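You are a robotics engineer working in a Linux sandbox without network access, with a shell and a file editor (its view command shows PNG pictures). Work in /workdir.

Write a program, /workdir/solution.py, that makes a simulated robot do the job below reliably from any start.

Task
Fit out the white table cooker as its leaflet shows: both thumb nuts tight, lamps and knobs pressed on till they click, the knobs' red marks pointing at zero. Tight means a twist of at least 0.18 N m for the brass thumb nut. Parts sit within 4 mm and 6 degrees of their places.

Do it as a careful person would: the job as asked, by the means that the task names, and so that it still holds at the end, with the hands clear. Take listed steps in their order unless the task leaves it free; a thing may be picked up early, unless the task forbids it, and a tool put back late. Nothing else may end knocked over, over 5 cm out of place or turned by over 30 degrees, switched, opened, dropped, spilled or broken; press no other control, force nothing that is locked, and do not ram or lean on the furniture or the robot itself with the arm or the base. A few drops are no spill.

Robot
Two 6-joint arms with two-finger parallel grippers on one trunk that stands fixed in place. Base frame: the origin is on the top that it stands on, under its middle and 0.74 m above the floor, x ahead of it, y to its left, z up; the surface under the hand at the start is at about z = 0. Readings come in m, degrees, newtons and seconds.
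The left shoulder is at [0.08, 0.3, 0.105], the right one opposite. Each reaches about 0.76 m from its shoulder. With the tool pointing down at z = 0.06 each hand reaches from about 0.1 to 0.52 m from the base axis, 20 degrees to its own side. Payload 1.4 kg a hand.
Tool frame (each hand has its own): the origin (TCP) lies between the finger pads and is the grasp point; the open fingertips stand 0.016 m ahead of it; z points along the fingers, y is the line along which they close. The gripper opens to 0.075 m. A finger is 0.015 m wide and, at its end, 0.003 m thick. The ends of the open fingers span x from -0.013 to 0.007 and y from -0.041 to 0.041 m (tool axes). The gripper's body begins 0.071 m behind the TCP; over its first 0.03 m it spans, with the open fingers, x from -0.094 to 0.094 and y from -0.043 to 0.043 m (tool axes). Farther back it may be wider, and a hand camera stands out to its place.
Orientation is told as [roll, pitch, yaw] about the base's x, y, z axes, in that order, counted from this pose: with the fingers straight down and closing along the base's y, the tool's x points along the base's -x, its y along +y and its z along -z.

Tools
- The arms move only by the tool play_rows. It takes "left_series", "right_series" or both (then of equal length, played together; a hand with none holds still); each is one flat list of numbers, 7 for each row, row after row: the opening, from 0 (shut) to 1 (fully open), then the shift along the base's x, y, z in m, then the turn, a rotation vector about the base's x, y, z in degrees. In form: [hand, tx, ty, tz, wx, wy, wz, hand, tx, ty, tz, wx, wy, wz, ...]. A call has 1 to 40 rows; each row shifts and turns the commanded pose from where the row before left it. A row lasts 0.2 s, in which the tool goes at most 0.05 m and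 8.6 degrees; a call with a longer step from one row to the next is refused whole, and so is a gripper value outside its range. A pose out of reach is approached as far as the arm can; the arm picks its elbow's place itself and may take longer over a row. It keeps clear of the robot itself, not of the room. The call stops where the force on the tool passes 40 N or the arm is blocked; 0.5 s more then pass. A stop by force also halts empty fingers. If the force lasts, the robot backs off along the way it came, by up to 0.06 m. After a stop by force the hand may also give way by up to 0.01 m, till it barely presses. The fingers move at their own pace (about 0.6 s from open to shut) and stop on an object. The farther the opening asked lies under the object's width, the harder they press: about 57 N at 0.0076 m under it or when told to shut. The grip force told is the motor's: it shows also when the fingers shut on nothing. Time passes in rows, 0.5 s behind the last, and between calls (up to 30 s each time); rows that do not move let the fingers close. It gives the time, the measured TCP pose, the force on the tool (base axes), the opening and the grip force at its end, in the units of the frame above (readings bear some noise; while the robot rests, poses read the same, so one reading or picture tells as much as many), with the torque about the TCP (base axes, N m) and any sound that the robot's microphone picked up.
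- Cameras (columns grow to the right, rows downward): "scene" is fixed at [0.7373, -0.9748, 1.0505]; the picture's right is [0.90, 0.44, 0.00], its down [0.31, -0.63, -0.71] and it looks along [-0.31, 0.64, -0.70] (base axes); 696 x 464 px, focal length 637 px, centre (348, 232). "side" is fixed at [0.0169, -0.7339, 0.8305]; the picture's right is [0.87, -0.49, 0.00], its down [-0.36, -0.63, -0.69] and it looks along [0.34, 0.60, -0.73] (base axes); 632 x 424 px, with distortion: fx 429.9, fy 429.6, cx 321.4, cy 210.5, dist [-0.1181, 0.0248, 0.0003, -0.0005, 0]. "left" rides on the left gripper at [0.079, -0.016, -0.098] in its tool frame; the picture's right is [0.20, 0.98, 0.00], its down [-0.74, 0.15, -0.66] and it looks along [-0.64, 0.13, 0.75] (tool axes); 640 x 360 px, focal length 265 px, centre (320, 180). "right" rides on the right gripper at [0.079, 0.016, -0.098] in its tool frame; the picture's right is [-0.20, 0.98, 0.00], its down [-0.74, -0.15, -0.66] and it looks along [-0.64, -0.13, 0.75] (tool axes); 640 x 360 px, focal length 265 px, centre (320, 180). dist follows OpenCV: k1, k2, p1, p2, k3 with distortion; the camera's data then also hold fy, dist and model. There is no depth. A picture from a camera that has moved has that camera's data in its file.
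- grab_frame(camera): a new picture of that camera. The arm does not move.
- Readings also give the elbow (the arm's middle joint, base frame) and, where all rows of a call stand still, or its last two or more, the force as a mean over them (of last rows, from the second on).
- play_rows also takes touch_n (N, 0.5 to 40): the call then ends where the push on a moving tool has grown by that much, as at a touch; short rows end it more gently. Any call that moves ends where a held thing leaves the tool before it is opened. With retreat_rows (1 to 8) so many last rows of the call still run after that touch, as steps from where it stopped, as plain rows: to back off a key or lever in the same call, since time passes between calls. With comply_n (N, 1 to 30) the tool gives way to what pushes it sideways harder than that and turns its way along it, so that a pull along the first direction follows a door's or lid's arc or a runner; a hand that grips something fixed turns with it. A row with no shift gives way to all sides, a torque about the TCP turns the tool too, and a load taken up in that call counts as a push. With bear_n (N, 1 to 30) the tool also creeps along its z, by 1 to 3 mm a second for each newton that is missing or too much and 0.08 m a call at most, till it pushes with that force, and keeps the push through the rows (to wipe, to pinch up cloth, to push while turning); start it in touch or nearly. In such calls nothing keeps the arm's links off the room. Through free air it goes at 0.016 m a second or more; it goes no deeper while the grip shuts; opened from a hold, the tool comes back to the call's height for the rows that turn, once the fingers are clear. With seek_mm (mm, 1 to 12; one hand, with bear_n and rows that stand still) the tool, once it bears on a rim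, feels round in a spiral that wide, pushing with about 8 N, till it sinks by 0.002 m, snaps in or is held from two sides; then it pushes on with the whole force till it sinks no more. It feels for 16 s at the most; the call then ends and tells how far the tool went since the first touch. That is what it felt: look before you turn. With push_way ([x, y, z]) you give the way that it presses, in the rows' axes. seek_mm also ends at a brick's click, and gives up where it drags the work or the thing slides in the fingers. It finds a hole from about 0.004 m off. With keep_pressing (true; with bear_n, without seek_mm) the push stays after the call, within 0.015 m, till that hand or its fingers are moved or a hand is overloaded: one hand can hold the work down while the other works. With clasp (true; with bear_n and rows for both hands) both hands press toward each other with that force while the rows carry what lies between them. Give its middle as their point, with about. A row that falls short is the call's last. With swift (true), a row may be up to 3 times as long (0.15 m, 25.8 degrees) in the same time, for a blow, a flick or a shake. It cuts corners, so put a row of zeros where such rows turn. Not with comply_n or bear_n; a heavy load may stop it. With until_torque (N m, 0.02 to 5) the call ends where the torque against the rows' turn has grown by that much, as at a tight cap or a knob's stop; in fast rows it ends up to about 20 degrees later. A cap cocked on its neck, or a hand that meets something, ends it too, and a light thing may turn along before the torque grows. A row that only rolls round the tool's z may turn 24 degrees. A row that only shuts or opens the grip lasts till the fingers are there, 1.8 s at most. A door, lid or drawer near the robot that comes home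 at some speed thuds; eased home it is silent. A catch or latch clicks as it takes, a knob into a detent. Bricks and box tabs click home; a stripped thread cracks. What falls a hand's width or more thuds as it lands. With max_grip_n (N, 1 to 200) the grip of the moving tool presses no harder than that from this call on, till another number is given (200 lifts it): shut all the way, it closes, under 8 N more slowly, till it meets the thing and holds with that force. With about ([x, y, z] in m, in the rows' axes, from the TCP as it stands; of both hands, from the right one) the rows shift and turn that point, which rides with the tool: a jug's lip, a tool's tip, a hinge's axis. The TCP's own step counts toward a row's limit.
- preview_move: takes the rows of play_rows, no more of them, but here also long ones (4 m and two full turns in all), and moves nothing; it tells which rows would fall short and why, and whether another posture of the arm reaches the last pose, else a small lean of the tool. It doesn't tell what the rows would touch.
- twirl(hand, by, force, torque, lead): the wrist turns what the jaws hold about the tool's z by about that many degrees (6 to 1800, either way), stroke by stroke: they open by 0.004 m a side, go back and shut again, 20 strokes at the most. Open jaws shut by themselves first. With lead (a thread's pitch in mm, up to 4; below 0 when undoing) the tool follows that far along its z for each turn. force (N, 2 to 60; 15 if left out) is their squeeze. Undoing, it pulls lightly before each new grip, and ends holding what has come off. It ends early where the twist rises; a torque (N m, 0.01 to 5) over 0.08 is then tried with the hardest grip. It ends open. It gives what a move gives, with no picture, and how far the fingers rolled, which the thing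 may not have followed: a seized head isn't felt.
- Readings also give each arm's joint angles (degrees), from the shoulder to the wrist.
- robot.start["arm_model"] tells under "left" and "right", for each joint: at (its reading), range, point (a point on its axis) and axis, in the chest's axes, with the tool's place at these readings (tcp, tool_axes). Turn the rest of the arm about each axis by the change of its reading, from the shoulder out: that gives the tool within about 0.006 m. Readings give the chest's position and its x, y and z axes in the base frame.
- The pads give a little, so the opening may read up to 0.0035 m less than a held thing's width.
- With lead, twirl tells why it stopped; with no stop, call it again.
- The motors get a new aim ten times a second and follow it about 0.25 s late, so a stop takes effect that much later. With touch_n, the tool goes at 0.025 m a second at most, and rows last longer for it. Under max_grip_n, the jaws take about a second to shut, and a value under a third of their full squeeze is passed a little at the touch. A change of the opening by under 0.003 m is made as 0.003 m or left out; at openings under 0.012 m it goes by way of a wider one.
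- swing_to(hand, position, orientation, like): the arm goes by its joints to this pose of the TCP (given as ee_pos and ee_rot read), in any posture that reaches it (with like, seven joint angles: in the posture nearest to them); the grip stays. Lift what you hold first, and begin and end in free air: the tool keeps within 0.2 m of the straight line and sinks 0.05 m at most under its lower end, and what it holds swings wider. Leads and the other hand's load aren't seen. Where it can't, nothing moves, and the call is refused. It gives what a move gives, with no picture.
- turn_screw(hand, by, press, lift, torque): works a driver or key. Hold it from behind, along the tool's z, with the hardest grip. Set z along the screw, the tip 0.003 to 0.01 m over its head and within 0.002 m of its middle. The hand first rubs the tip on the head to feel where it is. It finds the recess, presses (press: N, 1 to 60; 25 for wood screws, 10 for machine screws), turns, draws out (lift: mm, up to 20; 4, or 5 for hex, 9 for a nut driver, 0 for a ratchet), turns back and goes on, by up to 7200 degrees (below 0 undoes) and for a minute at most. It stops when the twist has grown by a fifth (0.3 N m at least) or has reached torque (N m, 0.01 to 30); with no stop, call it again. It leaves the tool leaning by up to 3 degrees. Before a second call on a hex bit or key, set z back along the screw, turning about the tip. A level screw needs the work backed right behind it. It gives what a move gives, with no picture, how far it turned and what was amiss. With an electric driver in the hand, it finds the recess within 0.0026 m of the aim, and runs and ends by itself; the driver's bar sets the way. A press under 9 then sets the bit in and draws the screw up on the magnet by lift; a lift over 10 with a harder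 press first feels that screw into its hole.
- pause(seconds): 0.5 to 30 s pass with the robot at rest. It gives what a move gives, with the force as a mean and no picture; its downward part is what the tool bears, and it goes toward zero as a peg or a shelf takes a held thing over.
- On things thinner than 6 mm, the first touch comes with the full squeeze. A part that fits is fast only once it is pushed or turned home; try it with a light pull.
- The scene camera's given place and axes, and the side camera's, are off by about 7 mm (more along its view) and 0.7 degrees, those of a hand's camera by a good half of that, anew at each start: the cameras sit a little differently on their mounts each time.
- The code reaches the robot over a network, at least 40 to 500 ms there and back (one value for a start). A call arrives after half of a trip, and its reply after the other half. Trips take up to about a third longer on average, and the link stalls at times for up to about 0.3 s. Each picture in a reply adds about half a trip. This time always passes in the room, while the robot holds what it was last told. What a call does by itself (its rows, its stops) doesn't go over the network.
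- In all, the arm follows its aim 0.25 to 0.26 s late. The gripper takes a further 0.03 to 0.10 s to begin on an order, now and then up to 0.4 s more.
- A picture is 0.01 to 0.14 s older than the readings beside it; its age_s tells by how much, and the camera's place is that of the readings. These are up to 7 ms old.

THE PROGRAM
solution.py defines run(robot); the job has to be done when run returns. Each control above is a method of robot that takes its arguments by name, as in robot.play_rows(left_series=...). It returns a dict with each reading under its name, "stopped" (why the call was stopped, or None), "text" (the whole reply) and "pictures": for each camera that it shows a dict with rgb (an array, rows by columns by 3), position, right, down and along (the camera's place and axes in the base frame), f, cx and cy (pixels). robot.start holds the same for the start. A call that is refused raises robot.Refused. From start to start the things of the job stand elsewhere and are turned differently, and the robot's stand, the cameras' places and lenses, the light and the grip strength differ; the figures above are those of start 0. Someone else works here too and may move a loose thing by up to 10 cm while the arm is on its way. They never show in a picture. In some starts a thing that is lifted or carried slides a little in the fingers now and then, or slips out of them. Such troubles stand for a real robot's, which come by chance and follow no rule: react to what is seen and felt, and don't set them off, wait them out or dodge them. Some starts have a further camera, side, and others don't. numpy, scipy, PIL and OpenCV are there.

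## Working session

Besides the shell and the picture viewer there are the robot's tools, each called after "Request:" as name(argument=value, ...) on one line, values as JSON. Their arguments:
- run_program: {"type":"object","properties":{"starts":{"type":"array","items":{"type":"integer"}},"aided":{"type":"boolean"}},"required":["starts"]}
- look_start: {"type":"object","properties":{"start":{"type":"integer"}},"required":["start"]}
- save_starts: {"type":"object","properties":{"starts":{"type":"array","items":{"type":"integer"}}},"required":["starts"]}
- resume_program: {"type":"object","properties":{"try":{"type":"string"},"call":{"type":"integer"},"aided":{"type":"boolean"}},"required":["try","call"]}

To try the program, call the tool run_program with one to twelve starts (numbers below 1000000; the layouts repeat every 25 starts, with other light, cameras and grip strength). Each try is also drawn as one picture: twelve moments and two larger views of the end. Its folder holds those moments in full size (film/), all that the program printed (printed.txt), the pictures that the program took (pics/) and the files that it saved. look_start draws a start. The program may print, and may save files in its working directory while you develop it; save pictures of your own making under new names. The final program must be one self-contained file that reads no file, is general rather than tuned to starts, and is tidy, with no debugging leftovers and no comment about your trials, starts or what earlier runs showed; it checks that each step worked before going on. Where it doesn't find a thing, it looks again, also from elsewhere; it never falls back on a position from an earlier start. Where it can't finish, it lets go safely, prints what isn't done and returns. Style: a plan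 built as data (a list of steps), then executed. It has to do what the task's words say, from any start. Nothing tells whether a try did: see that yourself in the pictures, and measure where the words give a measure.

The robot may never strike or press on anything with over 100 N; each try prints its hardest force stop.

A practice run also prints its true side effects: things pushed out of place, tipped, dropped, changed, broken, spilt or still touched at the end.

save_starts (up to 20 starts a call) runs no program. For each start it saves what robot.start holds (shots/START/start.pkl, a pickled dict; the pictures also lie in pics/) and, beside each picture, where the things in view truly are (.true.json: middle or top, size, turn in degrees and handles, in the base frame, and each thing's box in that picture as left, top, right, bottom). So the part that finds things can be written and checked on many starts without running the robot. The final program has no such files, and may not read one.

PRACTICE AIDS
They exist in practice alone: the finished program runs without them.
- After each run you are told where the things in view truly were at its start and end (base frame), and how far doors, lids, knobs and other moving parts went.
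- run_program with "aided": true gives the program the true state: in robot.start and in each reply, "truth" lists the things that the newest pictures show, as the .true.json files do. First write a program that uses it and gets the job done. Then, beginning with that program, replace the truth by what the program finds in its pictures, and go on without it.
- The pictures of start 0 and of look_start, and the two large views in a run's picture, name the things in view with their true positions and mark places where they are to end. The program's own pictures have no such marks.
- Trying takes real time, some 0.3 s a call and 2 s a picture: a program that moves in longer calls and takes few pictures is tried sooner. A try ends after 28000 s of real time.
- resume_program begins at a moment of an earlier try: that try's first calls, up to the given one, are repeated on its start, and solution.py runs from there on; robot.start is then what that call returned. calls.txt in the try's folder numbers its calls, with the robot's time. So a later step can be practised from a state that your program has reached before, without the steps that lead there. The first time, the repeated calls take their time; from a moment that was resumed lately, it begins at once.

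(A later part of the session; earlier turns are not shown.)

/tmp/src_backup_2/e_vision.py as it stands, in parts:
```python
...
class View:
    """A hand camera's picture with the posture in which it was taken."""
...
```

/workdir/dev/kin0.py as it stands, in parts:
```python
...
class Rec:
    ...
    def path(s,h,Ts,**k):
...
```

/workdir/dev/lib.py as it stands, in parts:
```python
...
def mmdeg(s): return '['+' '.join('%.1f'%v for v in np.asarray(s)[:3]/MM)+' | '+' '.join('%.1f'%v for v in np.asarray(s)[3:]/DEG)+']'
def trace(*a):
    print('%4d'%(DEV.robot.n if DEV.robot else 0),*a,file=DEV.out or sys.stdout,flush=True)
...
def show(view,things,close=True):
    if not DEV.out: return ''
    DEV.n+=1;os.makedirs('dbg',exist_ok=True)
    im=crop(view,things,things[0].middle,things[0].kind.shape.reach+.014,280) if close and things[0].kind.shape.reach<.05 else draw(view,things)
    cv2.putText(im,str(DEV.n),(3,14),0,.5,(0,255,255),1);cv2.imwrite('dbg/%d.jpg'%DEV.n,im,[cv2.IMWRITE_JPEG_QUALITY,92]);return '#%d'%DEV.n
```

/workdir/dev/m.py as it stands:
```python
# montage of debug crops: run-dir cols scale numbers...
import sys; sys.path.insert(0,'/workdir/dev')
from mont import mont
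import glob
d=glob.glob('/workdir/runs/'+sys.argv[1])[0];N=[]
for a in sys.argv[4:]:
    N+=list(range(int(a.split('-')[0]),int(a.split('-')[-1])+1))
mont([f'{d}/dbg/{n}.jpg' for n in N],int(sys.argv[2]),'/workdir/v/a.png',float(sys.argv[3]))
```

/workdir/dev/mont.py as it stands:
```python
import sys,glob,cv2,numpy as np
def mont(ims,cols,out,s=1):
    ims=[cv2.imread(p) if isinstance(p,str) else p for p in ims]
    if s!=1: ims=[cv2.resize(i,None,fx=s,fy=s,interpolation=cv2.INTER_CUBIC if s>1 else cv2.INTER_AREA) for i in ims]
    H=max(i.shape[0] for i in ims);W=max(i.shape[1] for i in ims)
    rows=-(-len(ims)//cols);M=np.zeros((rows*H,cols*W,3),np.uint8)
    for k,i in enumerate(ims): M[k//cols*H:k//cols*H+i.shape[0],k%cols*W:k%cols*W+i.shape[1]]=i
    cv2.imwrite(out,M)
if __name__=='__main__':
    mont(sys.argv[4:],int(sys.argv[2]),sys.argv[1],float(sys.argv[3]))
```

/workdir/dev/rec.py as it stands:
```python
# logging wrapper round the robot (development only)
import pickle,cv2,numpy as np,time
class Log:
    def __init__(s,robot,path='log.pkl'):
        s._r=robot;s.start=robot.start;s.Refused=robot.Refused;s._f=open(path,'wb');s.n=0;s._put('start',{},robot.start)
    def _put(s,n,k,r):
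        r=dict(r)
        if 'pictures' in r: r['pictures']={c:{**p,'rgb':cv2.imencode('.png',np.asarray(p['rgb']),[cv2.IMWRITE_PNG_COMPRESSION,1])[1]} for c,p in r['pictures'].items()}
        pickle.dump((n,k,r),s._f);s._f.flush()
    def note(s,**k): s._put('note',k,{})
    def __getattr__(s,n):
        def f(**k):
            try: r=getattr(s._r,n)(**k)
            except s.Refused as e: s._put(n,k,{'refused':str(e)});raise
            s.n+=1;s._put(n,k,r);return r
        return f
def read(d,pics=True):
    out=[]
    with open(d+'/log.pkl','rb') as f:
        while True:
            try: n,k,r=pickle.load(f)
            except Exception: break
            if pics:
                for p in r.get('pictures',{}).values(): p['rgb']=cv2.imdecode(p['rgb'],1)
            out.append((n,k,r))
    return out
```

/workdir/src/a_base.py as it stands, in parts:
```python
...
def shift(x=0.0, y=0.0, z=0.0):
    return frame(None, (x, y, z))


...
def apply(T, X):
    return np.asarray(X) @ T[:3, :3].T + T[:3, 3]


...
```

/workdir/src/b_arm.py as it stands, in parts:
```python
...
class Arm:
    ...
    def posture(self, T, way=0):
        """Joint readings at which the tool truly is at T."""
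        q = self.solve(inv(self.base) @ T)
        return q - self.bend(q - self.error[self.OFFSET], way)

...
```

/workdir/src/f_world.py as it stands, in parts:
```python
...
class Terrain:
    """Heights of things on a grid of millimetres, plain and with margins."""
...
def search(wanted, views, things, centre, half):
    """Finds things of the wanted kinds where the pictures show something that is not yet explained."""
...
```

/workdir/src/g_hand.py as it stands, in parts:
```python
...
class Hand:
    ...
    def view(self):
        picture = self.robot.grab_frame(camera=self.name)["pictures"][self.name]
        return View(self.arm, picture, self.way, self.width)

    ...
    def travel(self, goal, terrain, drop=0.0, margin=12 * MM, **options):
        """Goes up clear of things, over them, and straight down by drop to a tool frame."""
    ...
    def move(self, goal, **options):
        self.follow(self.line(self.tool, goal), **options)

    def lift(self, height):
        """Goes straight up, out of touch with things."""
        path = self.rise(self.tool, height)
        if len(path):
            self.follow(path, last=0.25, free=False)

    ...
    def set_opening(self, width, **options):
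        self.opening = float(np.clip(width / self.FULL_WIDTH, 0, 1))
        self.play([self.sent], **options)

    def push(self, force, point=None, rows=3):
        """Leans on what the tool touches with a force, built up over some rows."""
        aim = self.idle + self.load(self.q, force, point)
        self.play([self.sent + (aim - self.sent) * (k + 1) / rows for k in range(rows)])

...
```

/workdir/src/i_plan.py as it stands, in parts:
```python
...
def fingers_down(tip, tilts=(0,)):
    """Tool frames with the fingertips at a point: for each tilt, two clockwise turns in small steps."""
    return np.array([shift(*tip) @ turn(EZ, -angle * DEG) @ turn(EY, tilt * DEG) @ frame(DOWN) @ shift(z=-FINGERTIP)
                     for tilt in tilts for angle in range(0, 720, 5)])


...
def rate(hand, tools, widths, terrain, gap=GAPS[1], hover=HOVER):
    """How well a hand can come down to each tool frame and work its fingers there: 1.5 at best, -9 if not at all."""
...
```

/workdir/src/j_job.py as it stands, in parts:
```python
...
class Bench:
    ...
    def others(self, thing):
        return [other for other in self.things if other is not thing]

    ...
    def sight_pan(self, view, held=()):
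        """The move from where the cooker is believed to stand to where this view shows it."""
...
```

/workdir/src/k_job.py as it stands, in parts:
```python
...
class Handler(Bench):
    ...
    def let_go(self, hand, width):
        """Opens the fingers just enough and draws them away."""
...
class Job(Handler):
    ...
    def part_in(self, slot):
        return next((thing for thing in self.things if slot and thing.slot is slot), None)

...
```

```bash
cd /workdir; python3 dev/m.py 015_start81 5 1 20-29; grep -l "lamp" runs/013_*/trace.txt | while read f; do echo $f; awk '/=====.*lamp/{p=1;print;next} /=====/{p=0} p' $f | grep "push\|seen\|CHECK\|=====" | cut -c1-150 | head -14; done | head -70
```

```text
runs/013_start51/trace.txt
 123 ===== 15 orange lamp
 168 seen [-1.8 -10.3 2.4 | -21.5 3.4 -3.7] high -2.3 3.9 early 6
 170 push 6 [-1.5 -7.0 -6.7 | -20.1 3.5 -3.5] [0.6, -1.1, 3.9] {} t: 492.4 left_ee_pos: [0.454, 0.0345, 0.0489] left_ee_rot: [2.7, 32.9, 77.1] left_co
 171 push 12 [-1.8 -6.2 -8.3 | -19.7 3.5 -3.6] [-0.3, -0.9, 10.8] {} t: 493.7 left_ee_pos: [0.4536, 0.0351, 0.0474] left_ee_rot: [2.8, 32.5, 77.1] lef
 172 push 18 [-2.4 -5.5 -10.0 | -19.3 3.7 -3.5] [-0.8, -0.4, 17.7] {} t: 495.2 left_ee_pos: [0.453, 0.0356, 0.0459] left_ee_rot: [3.0, 32.2, 77.2] lef
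 173 push 24 [-3.8 -4.6 -12.7 | -19.1 4.0 -3.5] [0.2, -0.3, 23.6] {} t: 496.6 left_ee_pos: [0.4517, 0.0364, 0.0433] left_ee_rot: [3.5, 32.0, 77.4] lef
 174 push 30 [-4.7 -3.6 -17.9 | -18.7 4.5 -3.4] [-0.4, -0.2, 28.4] {} t: 498.0 left_ee_pos: [0.4509, 0.0372, 0.0382] left_ee_rot: [4.2, 31.7, 77.8] le
 179 seen [0.0 0.0 8.8 | -2.9 1.3 0.6] high 8.4 9.2 early 6
 181 push 6 [0.1 1.8 7.4 | -2.5 1.3 0.6] [-1.9, 0.4, 4.7] {} t: 507.0 left_ee_pos: [0.4536, 0.0335, 0.0686] left_ee_rot: [2.2, 11.8, 79.7] left_contac
 182 push 12 [0.5 3.0 6.5 | -2.3 1.3 0.7] [1.3, -1.5, 11.9] {} t: 508.4 left_ee_pos: [0.4539, 0.0346, 0.0678] left_ee_rot: [2.2, 11.6, 79.8] left_cont
 183 push 18 [0.2 4.1 5.3 | -2.1 1.4 0.6] [-0.6, -0.2, 16.1] {} t: 509.8 left_ee_pos: [0.4537, 0.0356, 0.0666] left_ee_rot: [2.4, 11.4, 79.8] left_con
 184 push 24 [-1.6 5.0 2.8 | -1.7 2.0 0.6] [0.3, 0.1, 22.4] {} t: 511.2 left_ee_pos: [0.4521, 0.0363, 0.0642] left_ee_rot: [3.0, 11.1, 79.9] left_cont
 185 push 30 [-3.1 5.2 -2.8 | -1.3 2.5 0.6] [-0.7, -0.6, 26.7] {} t: 512.5 left_ee_pos: [0.4508, 0.0362, 0.0587] left_ee_rot: [3.6, 10.8, 79.9] left_c
 190 seen [-0.7 -1.0 8.2 | 0.0 0.2 -0.1] high 8.2 8.2 early 6
runs/013_start52/trace.txt
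 188 ===== 15 orange lamp
runs/013_start57/trace.txt
 151 ===== 15 orange lamp
 171 seen [-0.6 1.9 -2.7 | 0.0 -0.2 0.4] high -2.8 -2.7 early 0
 173 push 6 [-1.9 1.8 -4.1 | 0.1 0.0 0.5] [-0.1, -0.3, 5.8] {} t: 492.5 left_ee_pos: [0.3158, 0.3959, 0.1556] left_ee_rot: [0.7, -3.1, 20.3] left_cont
 174 push 12 [-2.4 2.0 -5.4 | 0.1 0.2 0.5] [0.5, 0.6, 12.3] {} t: 493.7 left_ee_pos: [0.3158, 0.3959, 0.1556] left_ee_rot: [0.7, -3.1, 20.3] left_cont
 175 push 18 [-3.4 2.1 -6.7 | -0.0 0.4 0.6] [0.5, 1.3, 18.2] {} t: 494.9 left_ee_pos: [0.3158, 0.3959, 0.1556] left_ee_rot: [0.7, -3.1, 20.3] left_con
 176 push 24 [-5.5 1.1 -9.5 | -0.2 0.8 0.5] [1.2, 1.2, 24.0] {} t: 496.1 left_ee_pos: [0.3158, 0.3959, 0.1556] left_ee_rot: [0.7, -3.1, 20.3] left_con
 177 push 30 [-6.3 0.2 -14.8 | -0.7 1.4 0.6] [0.7, 1.0, 27.5] {} t: 497.4 left_ee_pos: [0.3158, 0.3959, 0.1556] left_ee_rot: [0.7, -3.1, 20.3] left_co
 181 seen [-0.2 1.6 -3.0 | -1.2 -0.8 -0.5] high -3.2 -2.8 early 0
 183 push 6 [-0.8 1.7 -4.5 | -1.4 -0.6 -0.5] [-0.9, -1.3, 10.9] {} t: 518.1 left_ee_pos: [0.3156, 0.3961, 0.1556] left_ee_rot: [0.7, -3.1, 20.3] left_
 184 push 12 [-1.3 2.2 -5.8 | -1.4 -0.4 -0.4] [-1.1, -1.0, 16.7] {} t: 519.3 left_ee_pos: [0.3156, 0.3961, 0.1556] left_ee_rot: [0.7, -3.1, 20.3] left
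 185 push 18 [-1.8 0.8 -7.6 | -1.7 0.0 -0.5] [-0.7, -1.6, 22.5] {} t: 520.8 left_ee_pos: [0.3156, 0.3961, 0.1556] left_ee_rot: [0.7, -3.1, 20.3] left_
 186 push 24 [-4.1 0.8 -14.0 | -2.4 1.0 -0.3] [-1.4, 0.7, 28.1] {} t: 522.0 left_ee_pos: [0.3156, 0.3961, 0.1556] left_ee_rot: [0.7, -3.1, 20.3] left_
 193 seen [-1.9 8.3 -3.8 | 5.4 1.5 -0.6] high -4.6 -3.2 early 0
 195 push 6 [-2.6 7.7 -5.1 | 5.2 1.7 -0.5] [1.4, 0.4, 5.2] {} t: 537.9 left_ee_pos: [0.3157, 0.396, 0.1556] left_ee_rot: [0.7, -3.1, 20.3] left_contac
runs/013_start62/trace.txt
 394 ===== 15 orange lamp
 417 seen [0.8 2.6 3.0 | -0.3 -1.3 0.1] high 2.9 3.2 early 6
 419 push 6 [-0.1 3.4 1.1 | -0.1 -1.1 0.3] [0.7, -0.6, 5.7] {} t: 955.6 left_ee_pos: [0.3139, 0.3949, 0.1526] left_ee_rot: [0.1, -2.0, 20.1] left_cont
 420 push 12 [-1.3 3.7 -0.7 | -0.2 -0.6 0.3] [2.1, -0.6, 10.0] {} t: 956.9 left_ee_pos: [0.3139, 0.3949, 0.1526] left_ee_rot: [0.1, -2.0, 20.1] left_c
 421 push 18 [-2.4 3.7 -2.2 | -0.4 -0.0 0.3] [0.5, 0.5, 16.9] {} t: 958.1 left_ee_pos: [0.3139, 0.3949, 0.1526] left_ee_rot: [0.1, -2.0, 20.1] left_co
 422 push 24 [-2.9 2.3 -4.3 | -0.7 0.6 0.4] [0.5, -0.4, 22.2] {} t: 959.4 left_ee_pos: [0.3139, 0.3949, 0.1526] left_ee_rot: [0.1, -2.0, 20.1] left_co
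 423 push 30 [-4.6 0.5 -11.2 | -1.7 1.6 0.2] [1.0, -0.9, 26.9] {} t: 960.6 left_ee_pos: [0.3139, 0.3949, 0.1526] left_ee_rot: [0.1, -2.0, 20.1] left_c
 427 seen [3.1 2.7 3.8 | -3.3 -3.8 -0.9] high 3.1 4.4 early 6
 429 push 6 [2.8 1.9 1.6 | -3.4 -3.5 -0.8] [-1.5, -0.1, 12.1] {} t: 982.5 left_ee_pos: [0.3139, 0.3949, 0.1526] left_ee_rot: [0.1, -2.0, 20.1] left_co
 430 push 12 [2.9 2.1 -0.0 | -3.5 -3.1 -0.7] [-2.2, -0.9, 18.9] {} t: 983.9 left_ee_pos: [0.3139, 0.3949, 0.1526] left_ee_rot: [0.1, -2.0, 20.1] left_
 431 push 18 [2.2 2.2 -2.0 | -3.8 -2.7 -0.4] [-3.7, -0.3, 24.9] {} t: 985.1 left_ee_pos: [0.3139, 0.3949, 0.1526] left_ee_rot: [0.1, -2.0, 20.1] left_
 432 push 24 [0.2 0.1 -9.4 | -4.9 -1.2 -0.0] [-5.5, -2.8, 30.2] {} t: 986.3 left_ee_pos: [0.3139, 0.3949, 0.1526] left_ee_rot: [0.1, -2.0, 20.1] left_
 439 seen [2.0 1.8 3.4 | 0.0 -1.0 -0.3] high 3.2 3.5 early 6
 441 push 6 [0.8 2.4 1.4 | 0.2 -0.6 -0.2] [-0.8, -1.5, 6.2] {} t: 996.0 left_ee_pos: [0.3139, 0.3949, 0.1526] left_ee_rot: [0.1, -2.0, 20.1] left_cont
runs/013_start67/trace.txt
 123 ===== 15 orange lamp
 151 seen [0.1 1.7 -2.1 | 0.5 0.4 0.4] high -2.1 -2.0 early 6
 153 push 6 [-1.1 1.7 -9.4 | 0.4 1.1 0.4] [0.9, 0.2, 3.5] {} t: 591.5 left_ee_pos: [0.3132, 0.3923, 0.1512] left_ee_rot: [0.1, -2.2, 20.1] left_contac
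 154 push 12 [-1.1 2.0 -11.9 | 0.8 1.3 0.5] [-0.8, -0.6, 9.3] {} t: 593.2 left_ee_pos: [0.3132, 0.3923, 0.1513] left_ee_rot: [0.1, -2.2, 20.1] left_co
 155 push 18 [-1.7 3.3 -14.1 | 1.1 1.4 0.5] [1.2, 0.0, 16.4] {} t: 594.9 left_ee_pos: [0.3132, 0.3923, 0.1513] left_ee_rot: [0.1, -2.2, 20.1] left_con
 156 push 24 [-2.7 3.5 -17.6 | 1.2 1.8 0.5] [1.8, 1.1, 22.8] {} t: 596.4 left_ee_pos: [0.3132, 0.3922, 0.1513] left_ee_rot: [0.1, -2.2, 20.1] left_con
 157 push 30 [-4.0 4.1 -22.6 | 1.2 2.2 0.5] [1.5, 1.6, 29.3] {} t: 598.1 left_ee_pos: [0.3132, 0.3922, 0.1513] left_ee_rot: [0.1, -2.2, 20.1] left_con
 162 seen [-0.1 1.2 0.0 | 0.5 0.5 0.2] high -0.1 0.1 early 6
 164 push 6 [-1.6 2.0 -8.6 | 0.9 1.6 -0.0] [1.2, -0.3, 3.8] {} t: 608.3 left_ee_pos: [0.3131, 0.3922, 0.1513] left_ee_rot: [0.1, -2.2, 20.1] left_cont
 165 push 12 [-1.6 3.1 -11.4 | 1.3 1.8 0.1] [0.0, -0.7, 10.4] {} t: 610.0 left_ee_pos: [0.3131, 0.3922, 0.1513] left_ee_rot: [0.1, -2.2, 20.1] left_co
 166 push 18 [-1.8 3.6 -13.9 | 1.5 2.0 -0.1] [0.0, 0.3, 16.2] {} t: 611.6 left_ee_pos: [0.3131, 0.3922, 0.1513] left_ee_rot: [0.1, -2.2, 20.1] left_co
 167 push 24 [-2.5 4.5 -16.4 | 1.8 2.3 -0.1] [-0.2, -0.1, 22.7] {} t: 613.1 left_ee_pos: [0.3131, 0.3922, 0.1513] left_ee_rot: [0.1, -2.2, 20.1] left_
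 168 push 30 [-4.9 4.4 -22.6 | 1.1 3.1 -0.1] [0.2, 0.8, 26.8] {} t: 614.9 left_ee_pos: [0.3131, 0.3923, 0.1513] left_ee_rot: [0.1, -2.2, 20.1] left_co
 173 seen [-0.2 2.2 -2.5 | 0.5 0.2 0.0] high -2.6 -2.5 early 6
```

View /workdir/v/a.png

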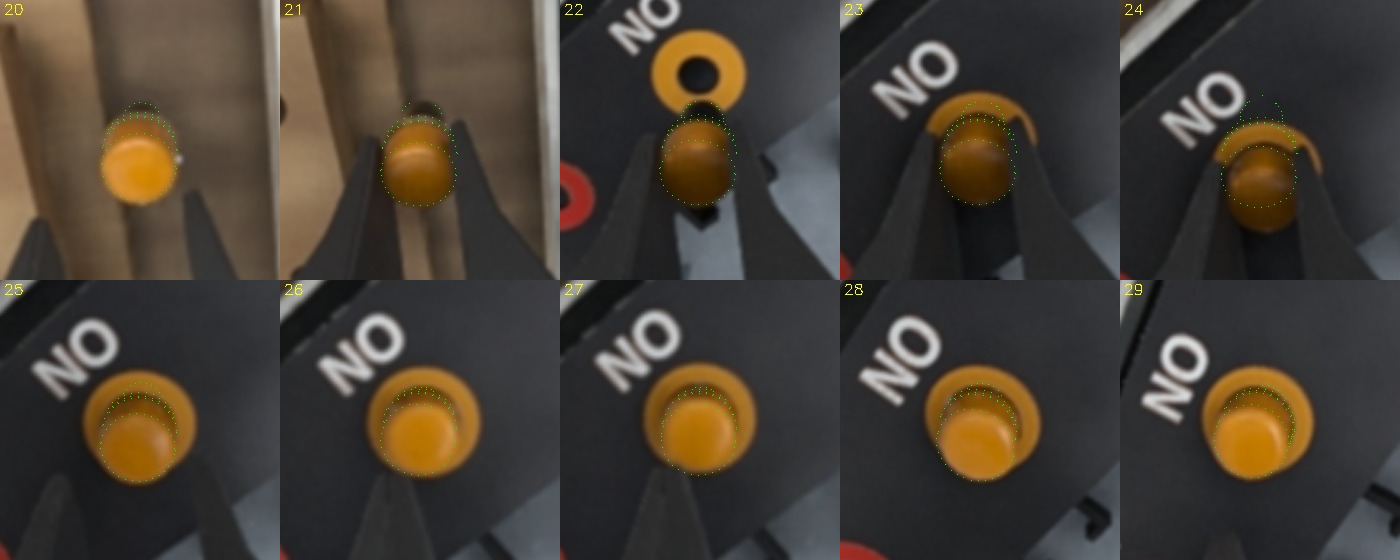

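```bash
cd /workdir; export OMP_NUM_THREADS=1; cat > dev/q4.py <<'E'
import sys,glob; sys.path.insert(0,'dev')
from rec import read
import numpy as np
for d in sorted(glob.glob('runs/013_*'))+sorted(glob.glob('runs/015_*')):
    L=read(d,False);n=0
    for i,(name,k,r) in enumerate(L):
        if r.get('heard'):
            h='left' if 'left_series' in k or k.get('hand')=='left' else 'right'
            print(d[5:],i,name,r['heard'],r[h+'_ee_pos'],r[h+'_ee_rot'],r[h+'_contact_force'],round(r[h+'_grip_width'],4))
E
python3 dev/q4.py
```

```text
013_start51 794 play_rows snap [0.4465, 0.0251, 0.0474] [2.6, 41.7, 153.7] [-0.6, -0.2, 16.6] 0.0141
013_start51 799 play_rows pop [0.4503, 0.0267, 0.0776] [2.7, 42.8, 154.2] [1.6, 2.0, -0.1] 0.0137
013_start52 409 play_rows snap [0.4317, 0.088, 0.0622] [-2.6, 1.6, -137.4] [-0.5, 0.2, 18.7] 0.0329
013_start61 209 play_rows snap [0.4489, -0.1093, 0.0628] [1.4, 0.2, -79.2] [0.6, 2.1, 17.8] 0.0321
013_start69 375 play_rows snap [0.4252, -0.0889, 0.0594] [-1.7, -29.9, -57.2] [0.7, -0.2, 18.9] 0.0322
015_start76 172 play_rows snap [0.4487, -0.0443, 0.0704] [0.7, 11.5, 150.2] [-0.6, -0.6, 15.7] 0.0
015_start81 373 play_rows snap [0.4306, -0.0317, 0.0585] [-1.5, -2.8, 120.1] [2.0, 2.2, 3.5] 0.0137
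015_start81 422 play_rows pop [0.4313, -0.0261, 0.0867] [1.8, 2.4, -77.1] [0.0, 0.0, -0.9] 0.0148
015_start82 217 play_rows snap [0.4284, -0.1035, 0.0758] [0.9, 2.0, -84.8] [1.2, 0.5, 16.1] 0.0
015_start82 243 play_rows snap [0.426, 0.0819, 0.0767] [-2.0, 3.0, 82.4] [0.0, -0.8, 18.5] 0.0
```

```bash
cd /workdir; awk '$1>=360 && $1<=425' runs/015_start81/trace.txt | grep -v 'pan sup\|marks\|plan \|grip off\|goal q' | cut -c1-150; grep "seen.*IN\|CHECK orange\|push 8\|push 27" runs/015_start83/trace.txt | cut -c1-120 | head -30
```

```text
 361 width 13.7 of 15.0 force 28 [1.1 0.6 -0.8 | -0.2 0.2 -0.2]
 363 track orange lamp sup 0.55/0.60 n 38 mean 1.4 moved [0.2 0.0 -0.5 | -1.7 -0.6 -0.5] #69
 363 in hand 1 [0.0 0.1 0.5 | -0.2 -1.8 0.4]
 365 track orange lamp sup 0.81/0.67 n 41 mean 1.6 moved [-0.6 2.6 -0.8 | 6.4 2.4 1.0] #70
 365 in hand 1 [-2.4 -0.8 1.0 | 1.1 -6.7 -1.1]
 367 dab 0 hover [-1.  -0.1  8.6] aim [0. 0.] landed [ 1.5 -0.3 -1.1] [ 0.1 -0.4 -0. ] [-2.2, -0.9, 2.6]
 368 track orange lamp sup 0.64/0.65 n 41 mean 0.2 moved [-0.8 1.3 -0.7 | 4.1 2.3 -0.1] #71
 368 track orange lamp sup 0.67/0.63 n 42 mean 0.2 moved [-0.9 1.4 -0.6 | 4.8 2.8 -0.2] #72
 368 in hand 3 [-1.6 0.1 0.6 | -0.1 -5.6 0.1]
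 368 seen [0.9 -1.2 15.2 | -1.4 0.1 -1.1] high 15.3 early 0 
 370 dab 1 hover [ 0.9 -1.3  1. ] aim [-0.25  0.5 ] landed [-0.2  1.3  0. ] [-0.8  0.5 -0.3] [1.1, -0.5, 3.0]
 372 dab 2 hover [1.1 1.2 3. ] aim [-0.75 -0.25] landed [-1.2 -0.  -5.8] [-1.5  1.2 -0.2] [1.4, 0.4, 1.2]
 373 HEARD snap
 374 track orange lamp sup 0.52/0.51 n 16 mean 0.7 moved [-0.5 0.7 -0.0 | 0.3 0.4 -0.2] #73
 374 in hand 1 [-0.8 0.1 0.1 | -0.2 -0.5 0.2]
 374 seen [-1.4 1.1 -1.8 | -0.3 0.5 0.0] high -1.7 early 0 IN
 377 track orange lamp sup 0.52/0.51 n 36 mean 1.4 moved [-0.5 -0.2 -0.4 | 0.0 -0.0 -0.0] #74
 377 CHECK orange lamp [-0.5 -0.2 -0.4 | 0.0 -0.0 -0.0]
 377 ===== 19 press orange lamp try 5 t 665 real 1312
 381 push 8 [-0.7 0.2 0.6 | -0.1 0.4 -0.3] [0.4, 0.5, 8.0]
 382 push 13 [-1.6 -0.2 -0.9 | -0.2 0.7 -0.3] [0.7, -0.8, 9.5]
 383 push 17 [-1.7 -0.9 -1.7 | -0.2 0.9 -0.3] [0.7, -0.9, 14.5]
 384 push 21 [-2.3 -1.1 -3.4 | -0.2 1.1 -0.4] [0.6, 0.8, 19.3]
 385 push 24 [-3.6 -0.9 -5.2 | -0.4 1.4 -0.4] [0.6, -0.6, 21.3]
 386 push 27 [-3.8 -1.3 -8.0 | -0.5 1.7 -0.5] [0.3, 0.3, 24.5]
 389 track orange lamp sup 0.10/0.10 n 15 mean 0.7 moved [0.1 -0.1 -0.2 | 0.0 0.0 -0.0] #75
 389 CHECK orange lamp None
 393 track orange lamp sup 0.49/0.56 n 38 mean 1.1 moved [-1.0 0.2 -1.2 | -0.0 -0.0 0.0] #76
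 393 CHECK orange lamp [-1.0 0.2 -1.2 | -0.0 -0.0 0.0]
 397 push 8 [0.6 -0.1 1.7 | 0.5 -0.1 -0.4] [-0.3, -0.8, 5.3]
 398 push 13 [0.1 -0.0 0.5 | 0.4 0.1 -0.4] [1.2, -0.5, 12.5]
 399 push 17 [-0.2 -0.0 -0.9 | 0.4 0.4 -0.5] [0.6, 0.9, 15.3]
 400 push 21 [-0.7 -0.1 -1.8 | 0.2 0.7 -0.5] [0.7, -0.4, 20.6]
 401 push 24 [-1.7 -0.8 -3.9 | -0.2 1.3 -0.7] [-0.6, -1.5, 22.3]
 402 push 27 [-2.2 -1.6 -8.0 | -0.5 1.7 -0.7] [0.6, -0.8, 24.7]
 405 track orange lamp sup 0.13/0.12 n 15 mean 0.9 moved [0.1 -0.1 -0.2 | 0.0 0.0 0.0] #77
 405 CHECK orange lamp None
 409 track orange lamp sup 0.51/0.54 n 39 mean 1.1 moved [-1.0 0.2 -1.2 | -0.0 -0.0 0.2] #78
 409 CHECK orange lamp [-1.0 0.2 -1.2 | -0.0 -0.0 0.2]
 415 inspect orange lamp (np.float64(0.41), '[-0.1 1.1 -1.2 | 0.9 0.2 -2.0]', array([-0.004,  0.015,  1.   ])) ['#79', '#80', '#81']
 415 TROUBLE the orange lamp does not snap in 
 415 ===== 18 fit orange lamp try 6 t 729 real 1442
 417 track orange lamp sup 0.43/0.58 n 17 mean 1.0 moved [1.3 5.3 -0.0 | -0.0 0.0 0.1] #82
 421 width 14.8 of 15.0 force 28 [0.1 -1.2 1.2 | -0.0 0.1 0.0]
 422 HEARD pop
 423 track orange lamp sup 0.36/0.63 n 25 mean 0.3 moved [1.2 -4.1 0.6 | -2.9 -1.1 0.2] #83
 423 in hand 1 [-4.3 0.3 -0.7 | -0.4 -3.0 -0.2]
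 425 track orange lamp sup 0.22/0.84 n 34 mean 1.4 moved [-4.0 1.9 0.5 | 1.0 2.7 0.2] #84
 425 in hand 1 [-4.4 0.4 -0.7 | -0.5 -2.8 -0.2]
  78 seen [1.3 -1.9 0.1 | -0.2 -2.8 -0.0] high 2.1 early 0 IN
 102 seen [-1.8 8.5 -0.6 | 6.2 0.9 0.6] high 0.1 early 0 IN
 105 CHECK orange lamp [0.1 0.5 -1.4 | -0.0 0.0 0.3]
 109 push 8 [-1.9 1.2 1.2 | 0.8 0.2 0.1] [0.6, 0.1, 7.0]
 114 push 27 [-6.3 0.5 -8.2 | 0.2 1.8 0.4] [0.7, 0.2, 25.6]
 117 CHECK orange lamp [-0.4 0.1 0.6 | -0.0 -0.0 -0.1]
 121 push 8 [-4.1 2.4 1.8 | 0.4 0.6 0.6] [-1.0, 1.1, 6.9]
 126 push 27 [-9.0 2.4 -8.0 | -0.5 2.3 0.8] [-0.3, -0.1, 25.3]
 129 CHECK orange lamp [-0.5 0.4 0.8 | -0.0 -0.0 0.0]
 147 seen [1.1 -1.2 1.7 | -3.3 -1.2 -0.4] high 2.2 early 6 IN
 150 CHECK orange lamp [0.0 0.6 -2.2 | -0.0 0.0 -0.1]
 154 push 8 [-2.8 3.3 2.3 | 0.5 -0.0 0.4] [0.2, 0.2, 6.6]
 159 push 27 [-7.8 2.8 -6.9 | -0.2 1.5 0.5] [0.5, -1.6, 25.3]
 162 CHECK orange lamp [-0.7 -0.1 0.6 | 0.0 -0.0 0.1]
 166 push 8 [-2.3 1.0 2.1 | 0.6 0.5 0.0] [0.1, 1.2, 7.4]
 171 push 27 [-7.4 0.5 -7.2 | 0.2 1.8 0.2] [0.4, 0.9, 26.0]
 174 CHECK orange lamp [-0.2 0.5 0.9 | -0.0 -0.0 0.1]
 194 seen [0.5 0.6 -1.2 | 0.0 0.3 0.2] high -1.1 early 0 IN
 197 CHECK orange lamp [0.1 0.0 -0.3 | -0.0 0.0 -0.1]
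 201 push 8 [-2.5 1.2 0.4 | 0.1 0.6 0.1] [0.7, -0.8, 5.8]
 206 push 27 [-6.6 0.8 -8.0 | -0.7 2.4 0.3] [0.2, -0.2, 25.5]
 209 CHECK orange lamp [-0.7 0.4 1.0 | -0.0 -0.0 -0.1]
 213 push 8 [-3.6 2.7 0.5 | 0.6 0.5 0.1] [0.6, 1.6, 6.7]
 218 push 27 [-7.8 1.7 -9.1 | -0.1 2.1 0.2] [-0.3, -0.8, 25.2]
 221 CHECK orange lamp [-0.6 0.4 1.2 | -0.0 -0.0 0.0]
 239 seen [-2.2 6.7 -2.6 | 3.2 0.1 0.7] high -2.2 early 0 IN
 242 CHECK orange lamp [-0.5 0.3 -1.5 | -0.0 -0.0 -0.1]
 246 push 8 [-1.9 1.1 2.3 | -0.1 0.0 0.2] [-1.0, -0.7, 6.2]
 251 push 27 [-5.8 0.2 -7.2 | -0.7 1.6 0.3] [1.1, -0.2, 26.2]
 254 CHECK orange lamp None
```

```bash
cd /workdir; ls v | head -80 | tr '\n' ' '; export OMP_NUM_THREADS=1; cat > dev/q5.py <<'E'
from lib import *
ims=[]
for f in ['runs/015_start81','runs/015_start83']:
    for l in open(f+'/trace.txt'):
        pass
import re
for d in sorted(glob.glob('runs/013_*')):
    for l in open(d+'/trace.txt'):
        if re.search('inspect (orange|red) lamp',l): print(d[9:],l.strip()[:170])
E
python3 dev/q5.py | head -20
```

```text
a.png b.png c.png h0.png h10.png h15.png h20.png h5.png layouts.txt m0.png m12.png m18.png m24.png m6.png start51 130 inspect orange lamp (np.float64(0.8), '[0.1 -0.0 -1.4 | 1.3 -1.1 3.8]', array([ 0.129, -0.106,  0.986])) ['#23', '#24', '#25']
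start51 144 inspect orange lamp (np.float64(0.73), '[14.8 -8.7 -3.6 | -52.2 49.4 7.3]', array([0.978, 0.069, 0.196])) ['#27', '#28', '#29']
start51 732 inspect orange lamp None ['#197', '#198', '#199']
start51 750 inspect orange lamp (np.float64(0.68), '[-0.2 0.3 -0.0 | -3.2 0.7 1.7]', array([ 0.98 , -0.032,  0.196])) ['#206', '#207', '#208']
start52 194 inspect orange lamp None ['#42', '#43', '#44']
start52 212 inspect orange lamp None ['#51', '#52', '#53']
start52 230 inspect orange lamp None ['#60', '#61', '#62']
start52 248 inspect orange lamp None ['#69', '#70', '#71']
start52 266 inspect orange lamp None ['#78', '#79', '#80']
start67 130 inspect orange lamp (np.float64(0.75), '[-0.0 -0.6 0.1 | -0.1 2.2 -0.7]', array([ 0.978, -0.072,  0.196])) ['#21', '#22', '#23']
```

```bash
cd /workdir; export OMP_NUM_THREADS=1; python3 - <<'E'
import cv2,numpy as np
f=['runs/013_start51/dbg/%d.jpg'%n for n in (23,24,27,28,29,206,207)]+['runs/013_start67/dbg/%d.jpg'%n for n in (21,22,23)]
ims=[cv2.imread(x) for x in f]
cv2.imwrite('v/a.png',np.vstack([np.hstack(ims[:5]),np.hstack(ims[5:])]))
E
ls runs | tr '\n' ' ' | cut -c1-600
```

```text
003_start1 004_start0 005_start0 006_start0 006_start1 006_start11 006_start3 006_start5 006_start8 007_start27 007_start37 007_start39 008_start52 009_start52 010_start53 011_start51 011_start56 011_start57 011_start58 011_start60 011_start61 011_start62 011_start64 011_start65 011_start67 011_start69 011_start73 012_start56 013_start51 013_start52 013_start53 013_start56 013_start57 013_start58 013_start61 013_start62 013_start65 013_start67 013_start69 013_start73 014_start51 014_start52 014_start53 014_start56 015_start76 015_start81 015_start82 015_start83 015_start86 015_start87 
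```

View /workdir/v/a.png

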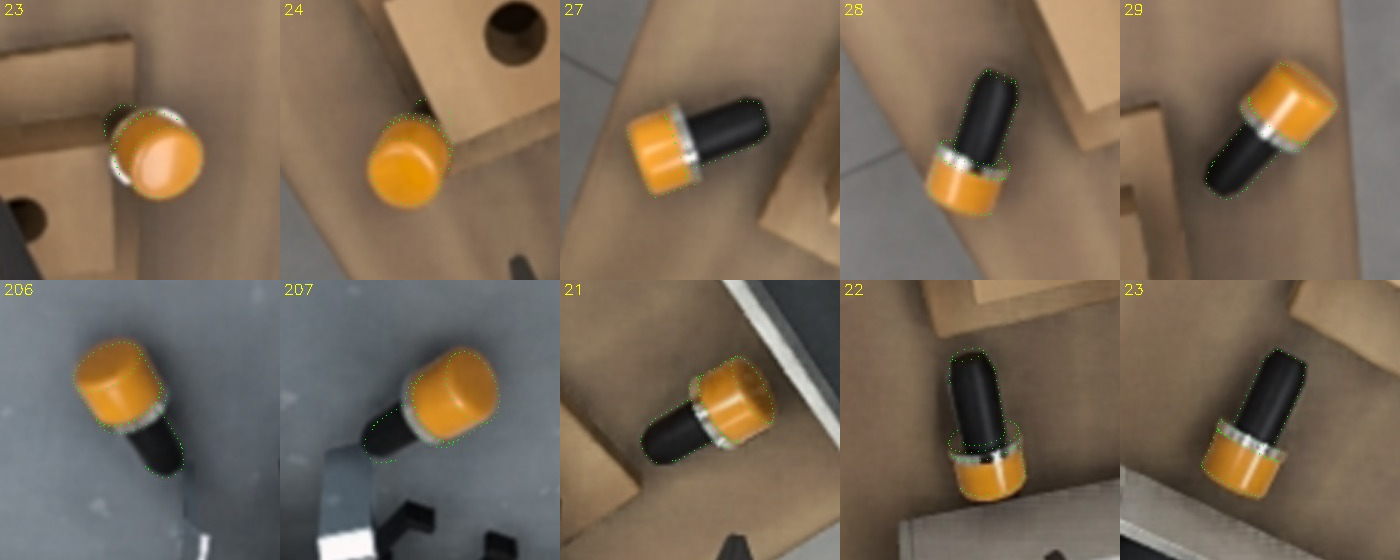

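```bash
cd /workdir; cat > dev/x1.py <<'E'
slot=LAMP_SLOTS[0];thing=job.part_in(slot)
def truth(h,tag):
    r=robot.grab_frame(camera=h.name);v=View(h.arm,r['pictures'][h.name],h.way,h.width)
    trace(tag,[(t['name'][:12],t.get('middle'),{k:x for k,x in t.items() if k not in('name','middle','box','size')}) for t in r.get('truth',[]) if 'lamp' in t['name'] or 'panel' in t['name']],show(v,[thing]))
hand=job.hands[0];T=Terrain(job.others(thing));tip=FINGERTIP*EZ
truth(hand,'before')
tools=fingers_down(apply(thing.pose,slot.kind.height*EZ))
k=np.argmax(rate(hand,shift(z=-8*MM)@tools,.015,T)-0.4*np.nan_to_num(hand.arm.posture(tools)[:,1]))
hand.opening=0;hand.travel(shift(z=20*MM)@tools[k],Terrain(job.things),10*MM)
tool=job.sight_pan(hand.view())@tools[k]
hand.move(shift(z=-2*MM)@tool,free=False);hand.push(-8*EZ,tip);truth(hand,'8N')
hand.push(-14*EZ,tip)
for F in (3,6):
  for a in range(0,360,60):
    hand.push(np.array([F*math.cos(a*DEG),F*math.sin(a*DEG),-14]),tip,2);trace('side',F,a,mmdeg(gap(hand.tool,tool)),hand.snaps)
truth(hand,'after')
hand.push(-EZ,tip);hand.lift(HOVER);truth(hand,'lifted')
hand.set_opening(.024);tool=shift(z=-7*MM)@tool;hand.move(tool);hand.set_opening(0,max_grip_n=200);trace('width',hand.width)
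for rep in range(2):
 for F,a in [(0,0)]+[(2.5,a) for a in range(0,360,60)]:
    hand.move(shift(z=9*MM)@tool,free=False);z0=hand.tool[2,3]
    if hand.tool[2,3]-tool[2,3]<5*MM: hand.lift(.025);hand.move(shift(z=9*MM)@tool,free=False)
    side=np.array([F*math.cos(a*DEG),F*math.sin(a*DEG),0]);s=hand.snaps
    hand.move(tool,free=False,bear=0)
    out=[]
    for P in (3,6,10,15):
        if hand.snaps>s: break
        hand.push(side-P*EZ,tip*.6,2);out.append('%d:%s'%(P,(gap(hand.tool,tool)[:3]/MM).round(1)))
    trace('trial',F,a,'SNAP' if hand.snaps>s else 'no',*out)
    if a in (0,180): truth(hand,'t')
    hand.push(-EZ,tip)
job.let_go(hand,.015)
E
python3 - <<'E'
import json
json.dump({"resume":"runs/015_start81/ck_19.pkl","steps":{"81":[]},"extra":"dev/x1.py"},open('/workdir/dev/cfg.json','w'))
E
sed -n 178,181p runs/015_start81/calls.txt | cut -c1-150
```

```text
178 381.1 s play_rows
179 381.2 s grab_frame
180 382.9 s play_rows
181 383.0 s grab_frame
```

Request:
resume_program(try="015_start81", call=179, aided=true)

```text
start 81: the program ran to its end; ended at 540 s after 155 calls; force stops 0; side effects: none; picture: runs/016_start81/film.png
truly, at the start (base frame, m): table cooker pan middle [0.326, -0.007, 0.027], turned 90.0 degrees; support spring middle [0.499, -0.394, 0.007], turned 91.0 degrees; support spring middle [0.438, -0.467, 0.007], turned -172.0 degrees; support spring middle [0.356, -0.375, 0.018], turned -102.0 degrees; cooker element middle [0.229, -0.345, 0.023], turned 180.0 degrees; energy regulator middle [0.486, 0.447, 0.028], turned 66.0 degrees; support spring middle [0.471, -0.468, 0.007], turned 174.0 degrees; support spring middle [0.437, -0.382, 0.018], turned -140.0 degrees; support spring middle [0.39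, -0.467, 0.007], turned -174.0 degrees; cooker element middle [0.229, 0.33, 0.023], turned 180.0 degrees; energy regulator middle [0.439, 0.358, 0.032], turned 161.0 degrees; porcelain terminal block middle [0.456, 0.254, 0.018], turned 90.0 degrees; suppressor capacitor middle [0.407, 0.248, 0.019], turned 90.0 degrees; control panel middle [0.131, -0.01, 0.026], turned 90.0 degrees; brass thumb nut middle [0.359, 0.244, 0.015], turned -90.0 degrees; control knob middle [0.381, 0.354, 0.017], turned 90.0 degrees
truly, at the end (base frame, m): table cooker pan middle [0.327, -0.007, 0.027], turned 90.0 degrees; support spring middle [0.499, -0.394, 0.007], turned 91.0 degrees; support spring middle [0.438, -0.467, 0.007], turned -172.0 degrees; support spring middle [0.356, -0.375, 0.018], turned -102.0 degrees; cooker element middle [0.229, -0.345, 0.023], turned 180.0 degrees; energy regulator middle [0.486, 0.447, 0.028], turned 66.0 degrees; support spring middle [0.471, -0.468, 0.007], turned 174.0 degrees; support spring middle [0.437, -0.382, 0.018], turned -140.0 degrees; support spring middle [0.39, -0.467, 0.007], turned -174.0 degrees; cooker element middle [0.229, 0.33, 0.023], turned 180.0 degrees; energy regulator middle [0.439, 0.358, 0.032], turned 161.0 degrees; porcelain terminal block middle [0.456, 0.254, 0.018], turned 90.0 degrees; suppressor capacitor middle [0.407, 0.248, 0.019], turned 90.0 degrees; control panel middle [0.432, -0.008, 0.038], turned 90.0 degrees; brass thumb nut middle [0.433, -0.173, 0.051], turned 14.0 degrees; control knob middle [0.381, 0.354, 0.017], turned 90.0 degrees
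open []
calls 334 sim 540 real 402 cpu 3
```

```bash
cd /workdir; grep -v "pan sup" runs/016_start81/trace.txt | cut -c1-250
```

```text
 180 before [('control pane', None, {'centre': [0.432, -0.008, 0.038], 'yaw': 90.0, 'tilt': 0, 'foot_top_z': [0.036, 0.039]})] #1
 185 8N [('control pane', None, {'centre': [0.432, -0.008, 0.038], 'yaw': 90.0, 'tilt': 0, 'foot_top_z': [0.036, 0.039]})] #2
 187 side 3 0 [-0.6 0.5 -0.8 | -0.0 0.2 -0.1] 0
 188 side 3 60 [-1.8 3.1 -0.9 | 0.2 0.1 0.3] 0
 189 HEARD snap
 189 side 3 120 [-4.0 3.7 -1.8 | 0.0 0.7 0.4] 1
 190 side 3 180 [-5.4 2.6 -2.2 | -0.3 1.0 0.4] 1
 191 side 3 240 [-3.9 0.3 -1.9 | -0.7 1.0 0.1] 1
 192 side 3 300 [-2.0 -1.4 -1.8 | -1.0 0.7 -0.0] 1
 193 side 6 0 [1.8 -0.2 -1.2 | -0.7 -0.3 -0.0] 1
 194 side 6 60 [-0.7 4.5 -1.5 | -0.3 -0.0 0.4] 1
 195 side 6 120 [-2.3 5.8 -2.0 | -0.4 0.5 0.4] 1
 196 side 6 180 [-6.4 3.3 -2.2 | -1.6 1.6 0.3] 1
 197 side 6 240 [-4.3 -0.3 -1.8 | -2.0 1.4 -0.1] 1
 198 side 6 300 [-1.6 -2.0 -1.3 | -2.5 1.1 -0.2] 1
 199 after [('control pane', None, {'centre': [0.432, -0.008, 0.038], 'yaw': 90.0, 'tilt': 0, 'foot_top_z': [0.036, 0.039]})] #3
 202 lifted [('control pane', None, {'centre': [0.432, -0.008, 0.038], 'yaw': 90.0, 'tilt': 0, 'foot_top_z': [0.036, 0.039]})] #4
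 205 width 0.0143
 207 HEARD pop
 213 trial 0 0 no 3:[-2.   1.  -2.7] 6:[-2.6  1.4 -3.7] 10:[-2.7  1.5 -4.7] 15:[-3.5  1.  -6.5]
 214 t [('control pane', None, {'centre': [0.432, -0.008, 0.038], 'yaw': 90.0, 'tilt': 0, 'foot_top_z': [0.036, 0.039]})] #5
 221 trial 2.5 0 no 3:[ 1.7  0.5 -2.7] 6:[ 1.7  0.6 -3.6] 10:[ 1.2  0.8 -4.7] 15:[ 0.5  0.9 -6.1]
 222 t [('control pane', None, {'centre': [0.434, -0.008, 0.038], 'yaw': 90.0, 'tilt': 0, 'foot_top_z': [0.036, 0.039]})] #6
 229 trial 2.5 60 no 3:[ 0.9  2.1 -2.6] 6:[ 0.8  2.4 -3.1] 10:[ 0.7  2.6 -3.9] 15:[-0.   2.7 -5.4]
 230 HEARD snap
 238 trial 2.5 120 no 3:[-1.8  2.  -4.2] 6:[-2.3  2.1 -5.2] 10:[-2.7  2.2 -5.9] 15:[-2.9  2.5 -6.9]
 247 trial 2.5 180 no 3:[-3.3  0.3 -4.7] 6:[-3.6  0.7 -5. ] 10:[-4.   0.6 -6.3] 15:[-4.2  0.6 -7.1]
 248 t [('control pane', None, {'centre': [0.432, -0.008, 0.038], 'yaw': 90.0, 'tilt': 0, 'foot_top_z': [0.036, 0.039]})] #7
 257 trial 2.5 240 no 3:[-1.7 -2.6 -4.5] 6:[-1.7 -2.9 -5.3] 10:[-2.  -2.3 -5.9] 15:[-2.5 -2.2 -7. ]
 266 trial 2.5 300 no 3:[-0.1 -2.6 -4.3] 6:[ 0.1 -2.7 -4.9] 10:[-0.8 -3.  -5.9] 15:[-1.4 -2.6 -6.9]
 275 trial 0 0 no 3:[-1.5  0.2 -4.5] 6:[-1.4  0.2 -5. ] 10:[-1.7  0.4 -5.9] 15:[-2.2  0.3 -7.1]
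 276 t [('control pane', None, {'centre': [0.432, -0.008, 0.038], 'yaw': 90.0, 'tilt': 0, 'foot_top_z': [0.036, 0.039]})] #8
 285 trial 2.5 0 no 3:[ 1.  -1.5 -4.1] 6:[ 1.  -1.5 -4.8] 10:[ 0.6 -1.4 -5.5] 15:[ 0.4 -1.1 -6.7]
 286 t [('control pane', None, {'centre': [0.432, -0.008, 0.038], 'yaw': 90.0, 'tilt': 0, 'foot_top_z': [0.036, 0.039]})] #9
 295 trial 2.5 60 no 3:[-0.8  1.8 -4.3] 6:[-0.4  3.6 -4.9] 10:[-0.3  3.8 -5.9] 15:[-0.8  3.8 -7. ]
 298 HEARD pop
 304 trial 2.5 120 no 3:[-3.8  5.6 -2.9] 6:[-4.1  6.1 -3.7] 10:[-4.5  6.2 -4.9] 15:[-4.7  6.5 -5.9]
 311 HEARD snap
 311 trial 2.5 180 SNAP 3:[-5.   2.3 -3.6] 6:[-5.8  2.6 -4.2] 10:[-6.   2.7 -5.1] 15:[-5.8  2.9 -7.1]
 312 t [('control pane', None, {'centre': [0.432, -0.008, 0.038], 'yaw': 90.0, 'tilt': 0, 'foot_top_z': [0.036, 0.039]})] #10
 321 trial 2.5 240 no 3:[-2.4 -0.9 -4.5] 6:[-3.1 -0.7 -5.3] 10:[-3.4 -0.3 -6.1] 15:[-3.9 -0.1 -7.3]
 330 trial 2.5 300 no 3:[-0.8 -0.9 -4.3] 6:[-1.  -1.2 -4.9] 10:[-1.5 -1.1 -5.8] 15:[-1.7 -0.7 -6.9]
 334 ===== end
```

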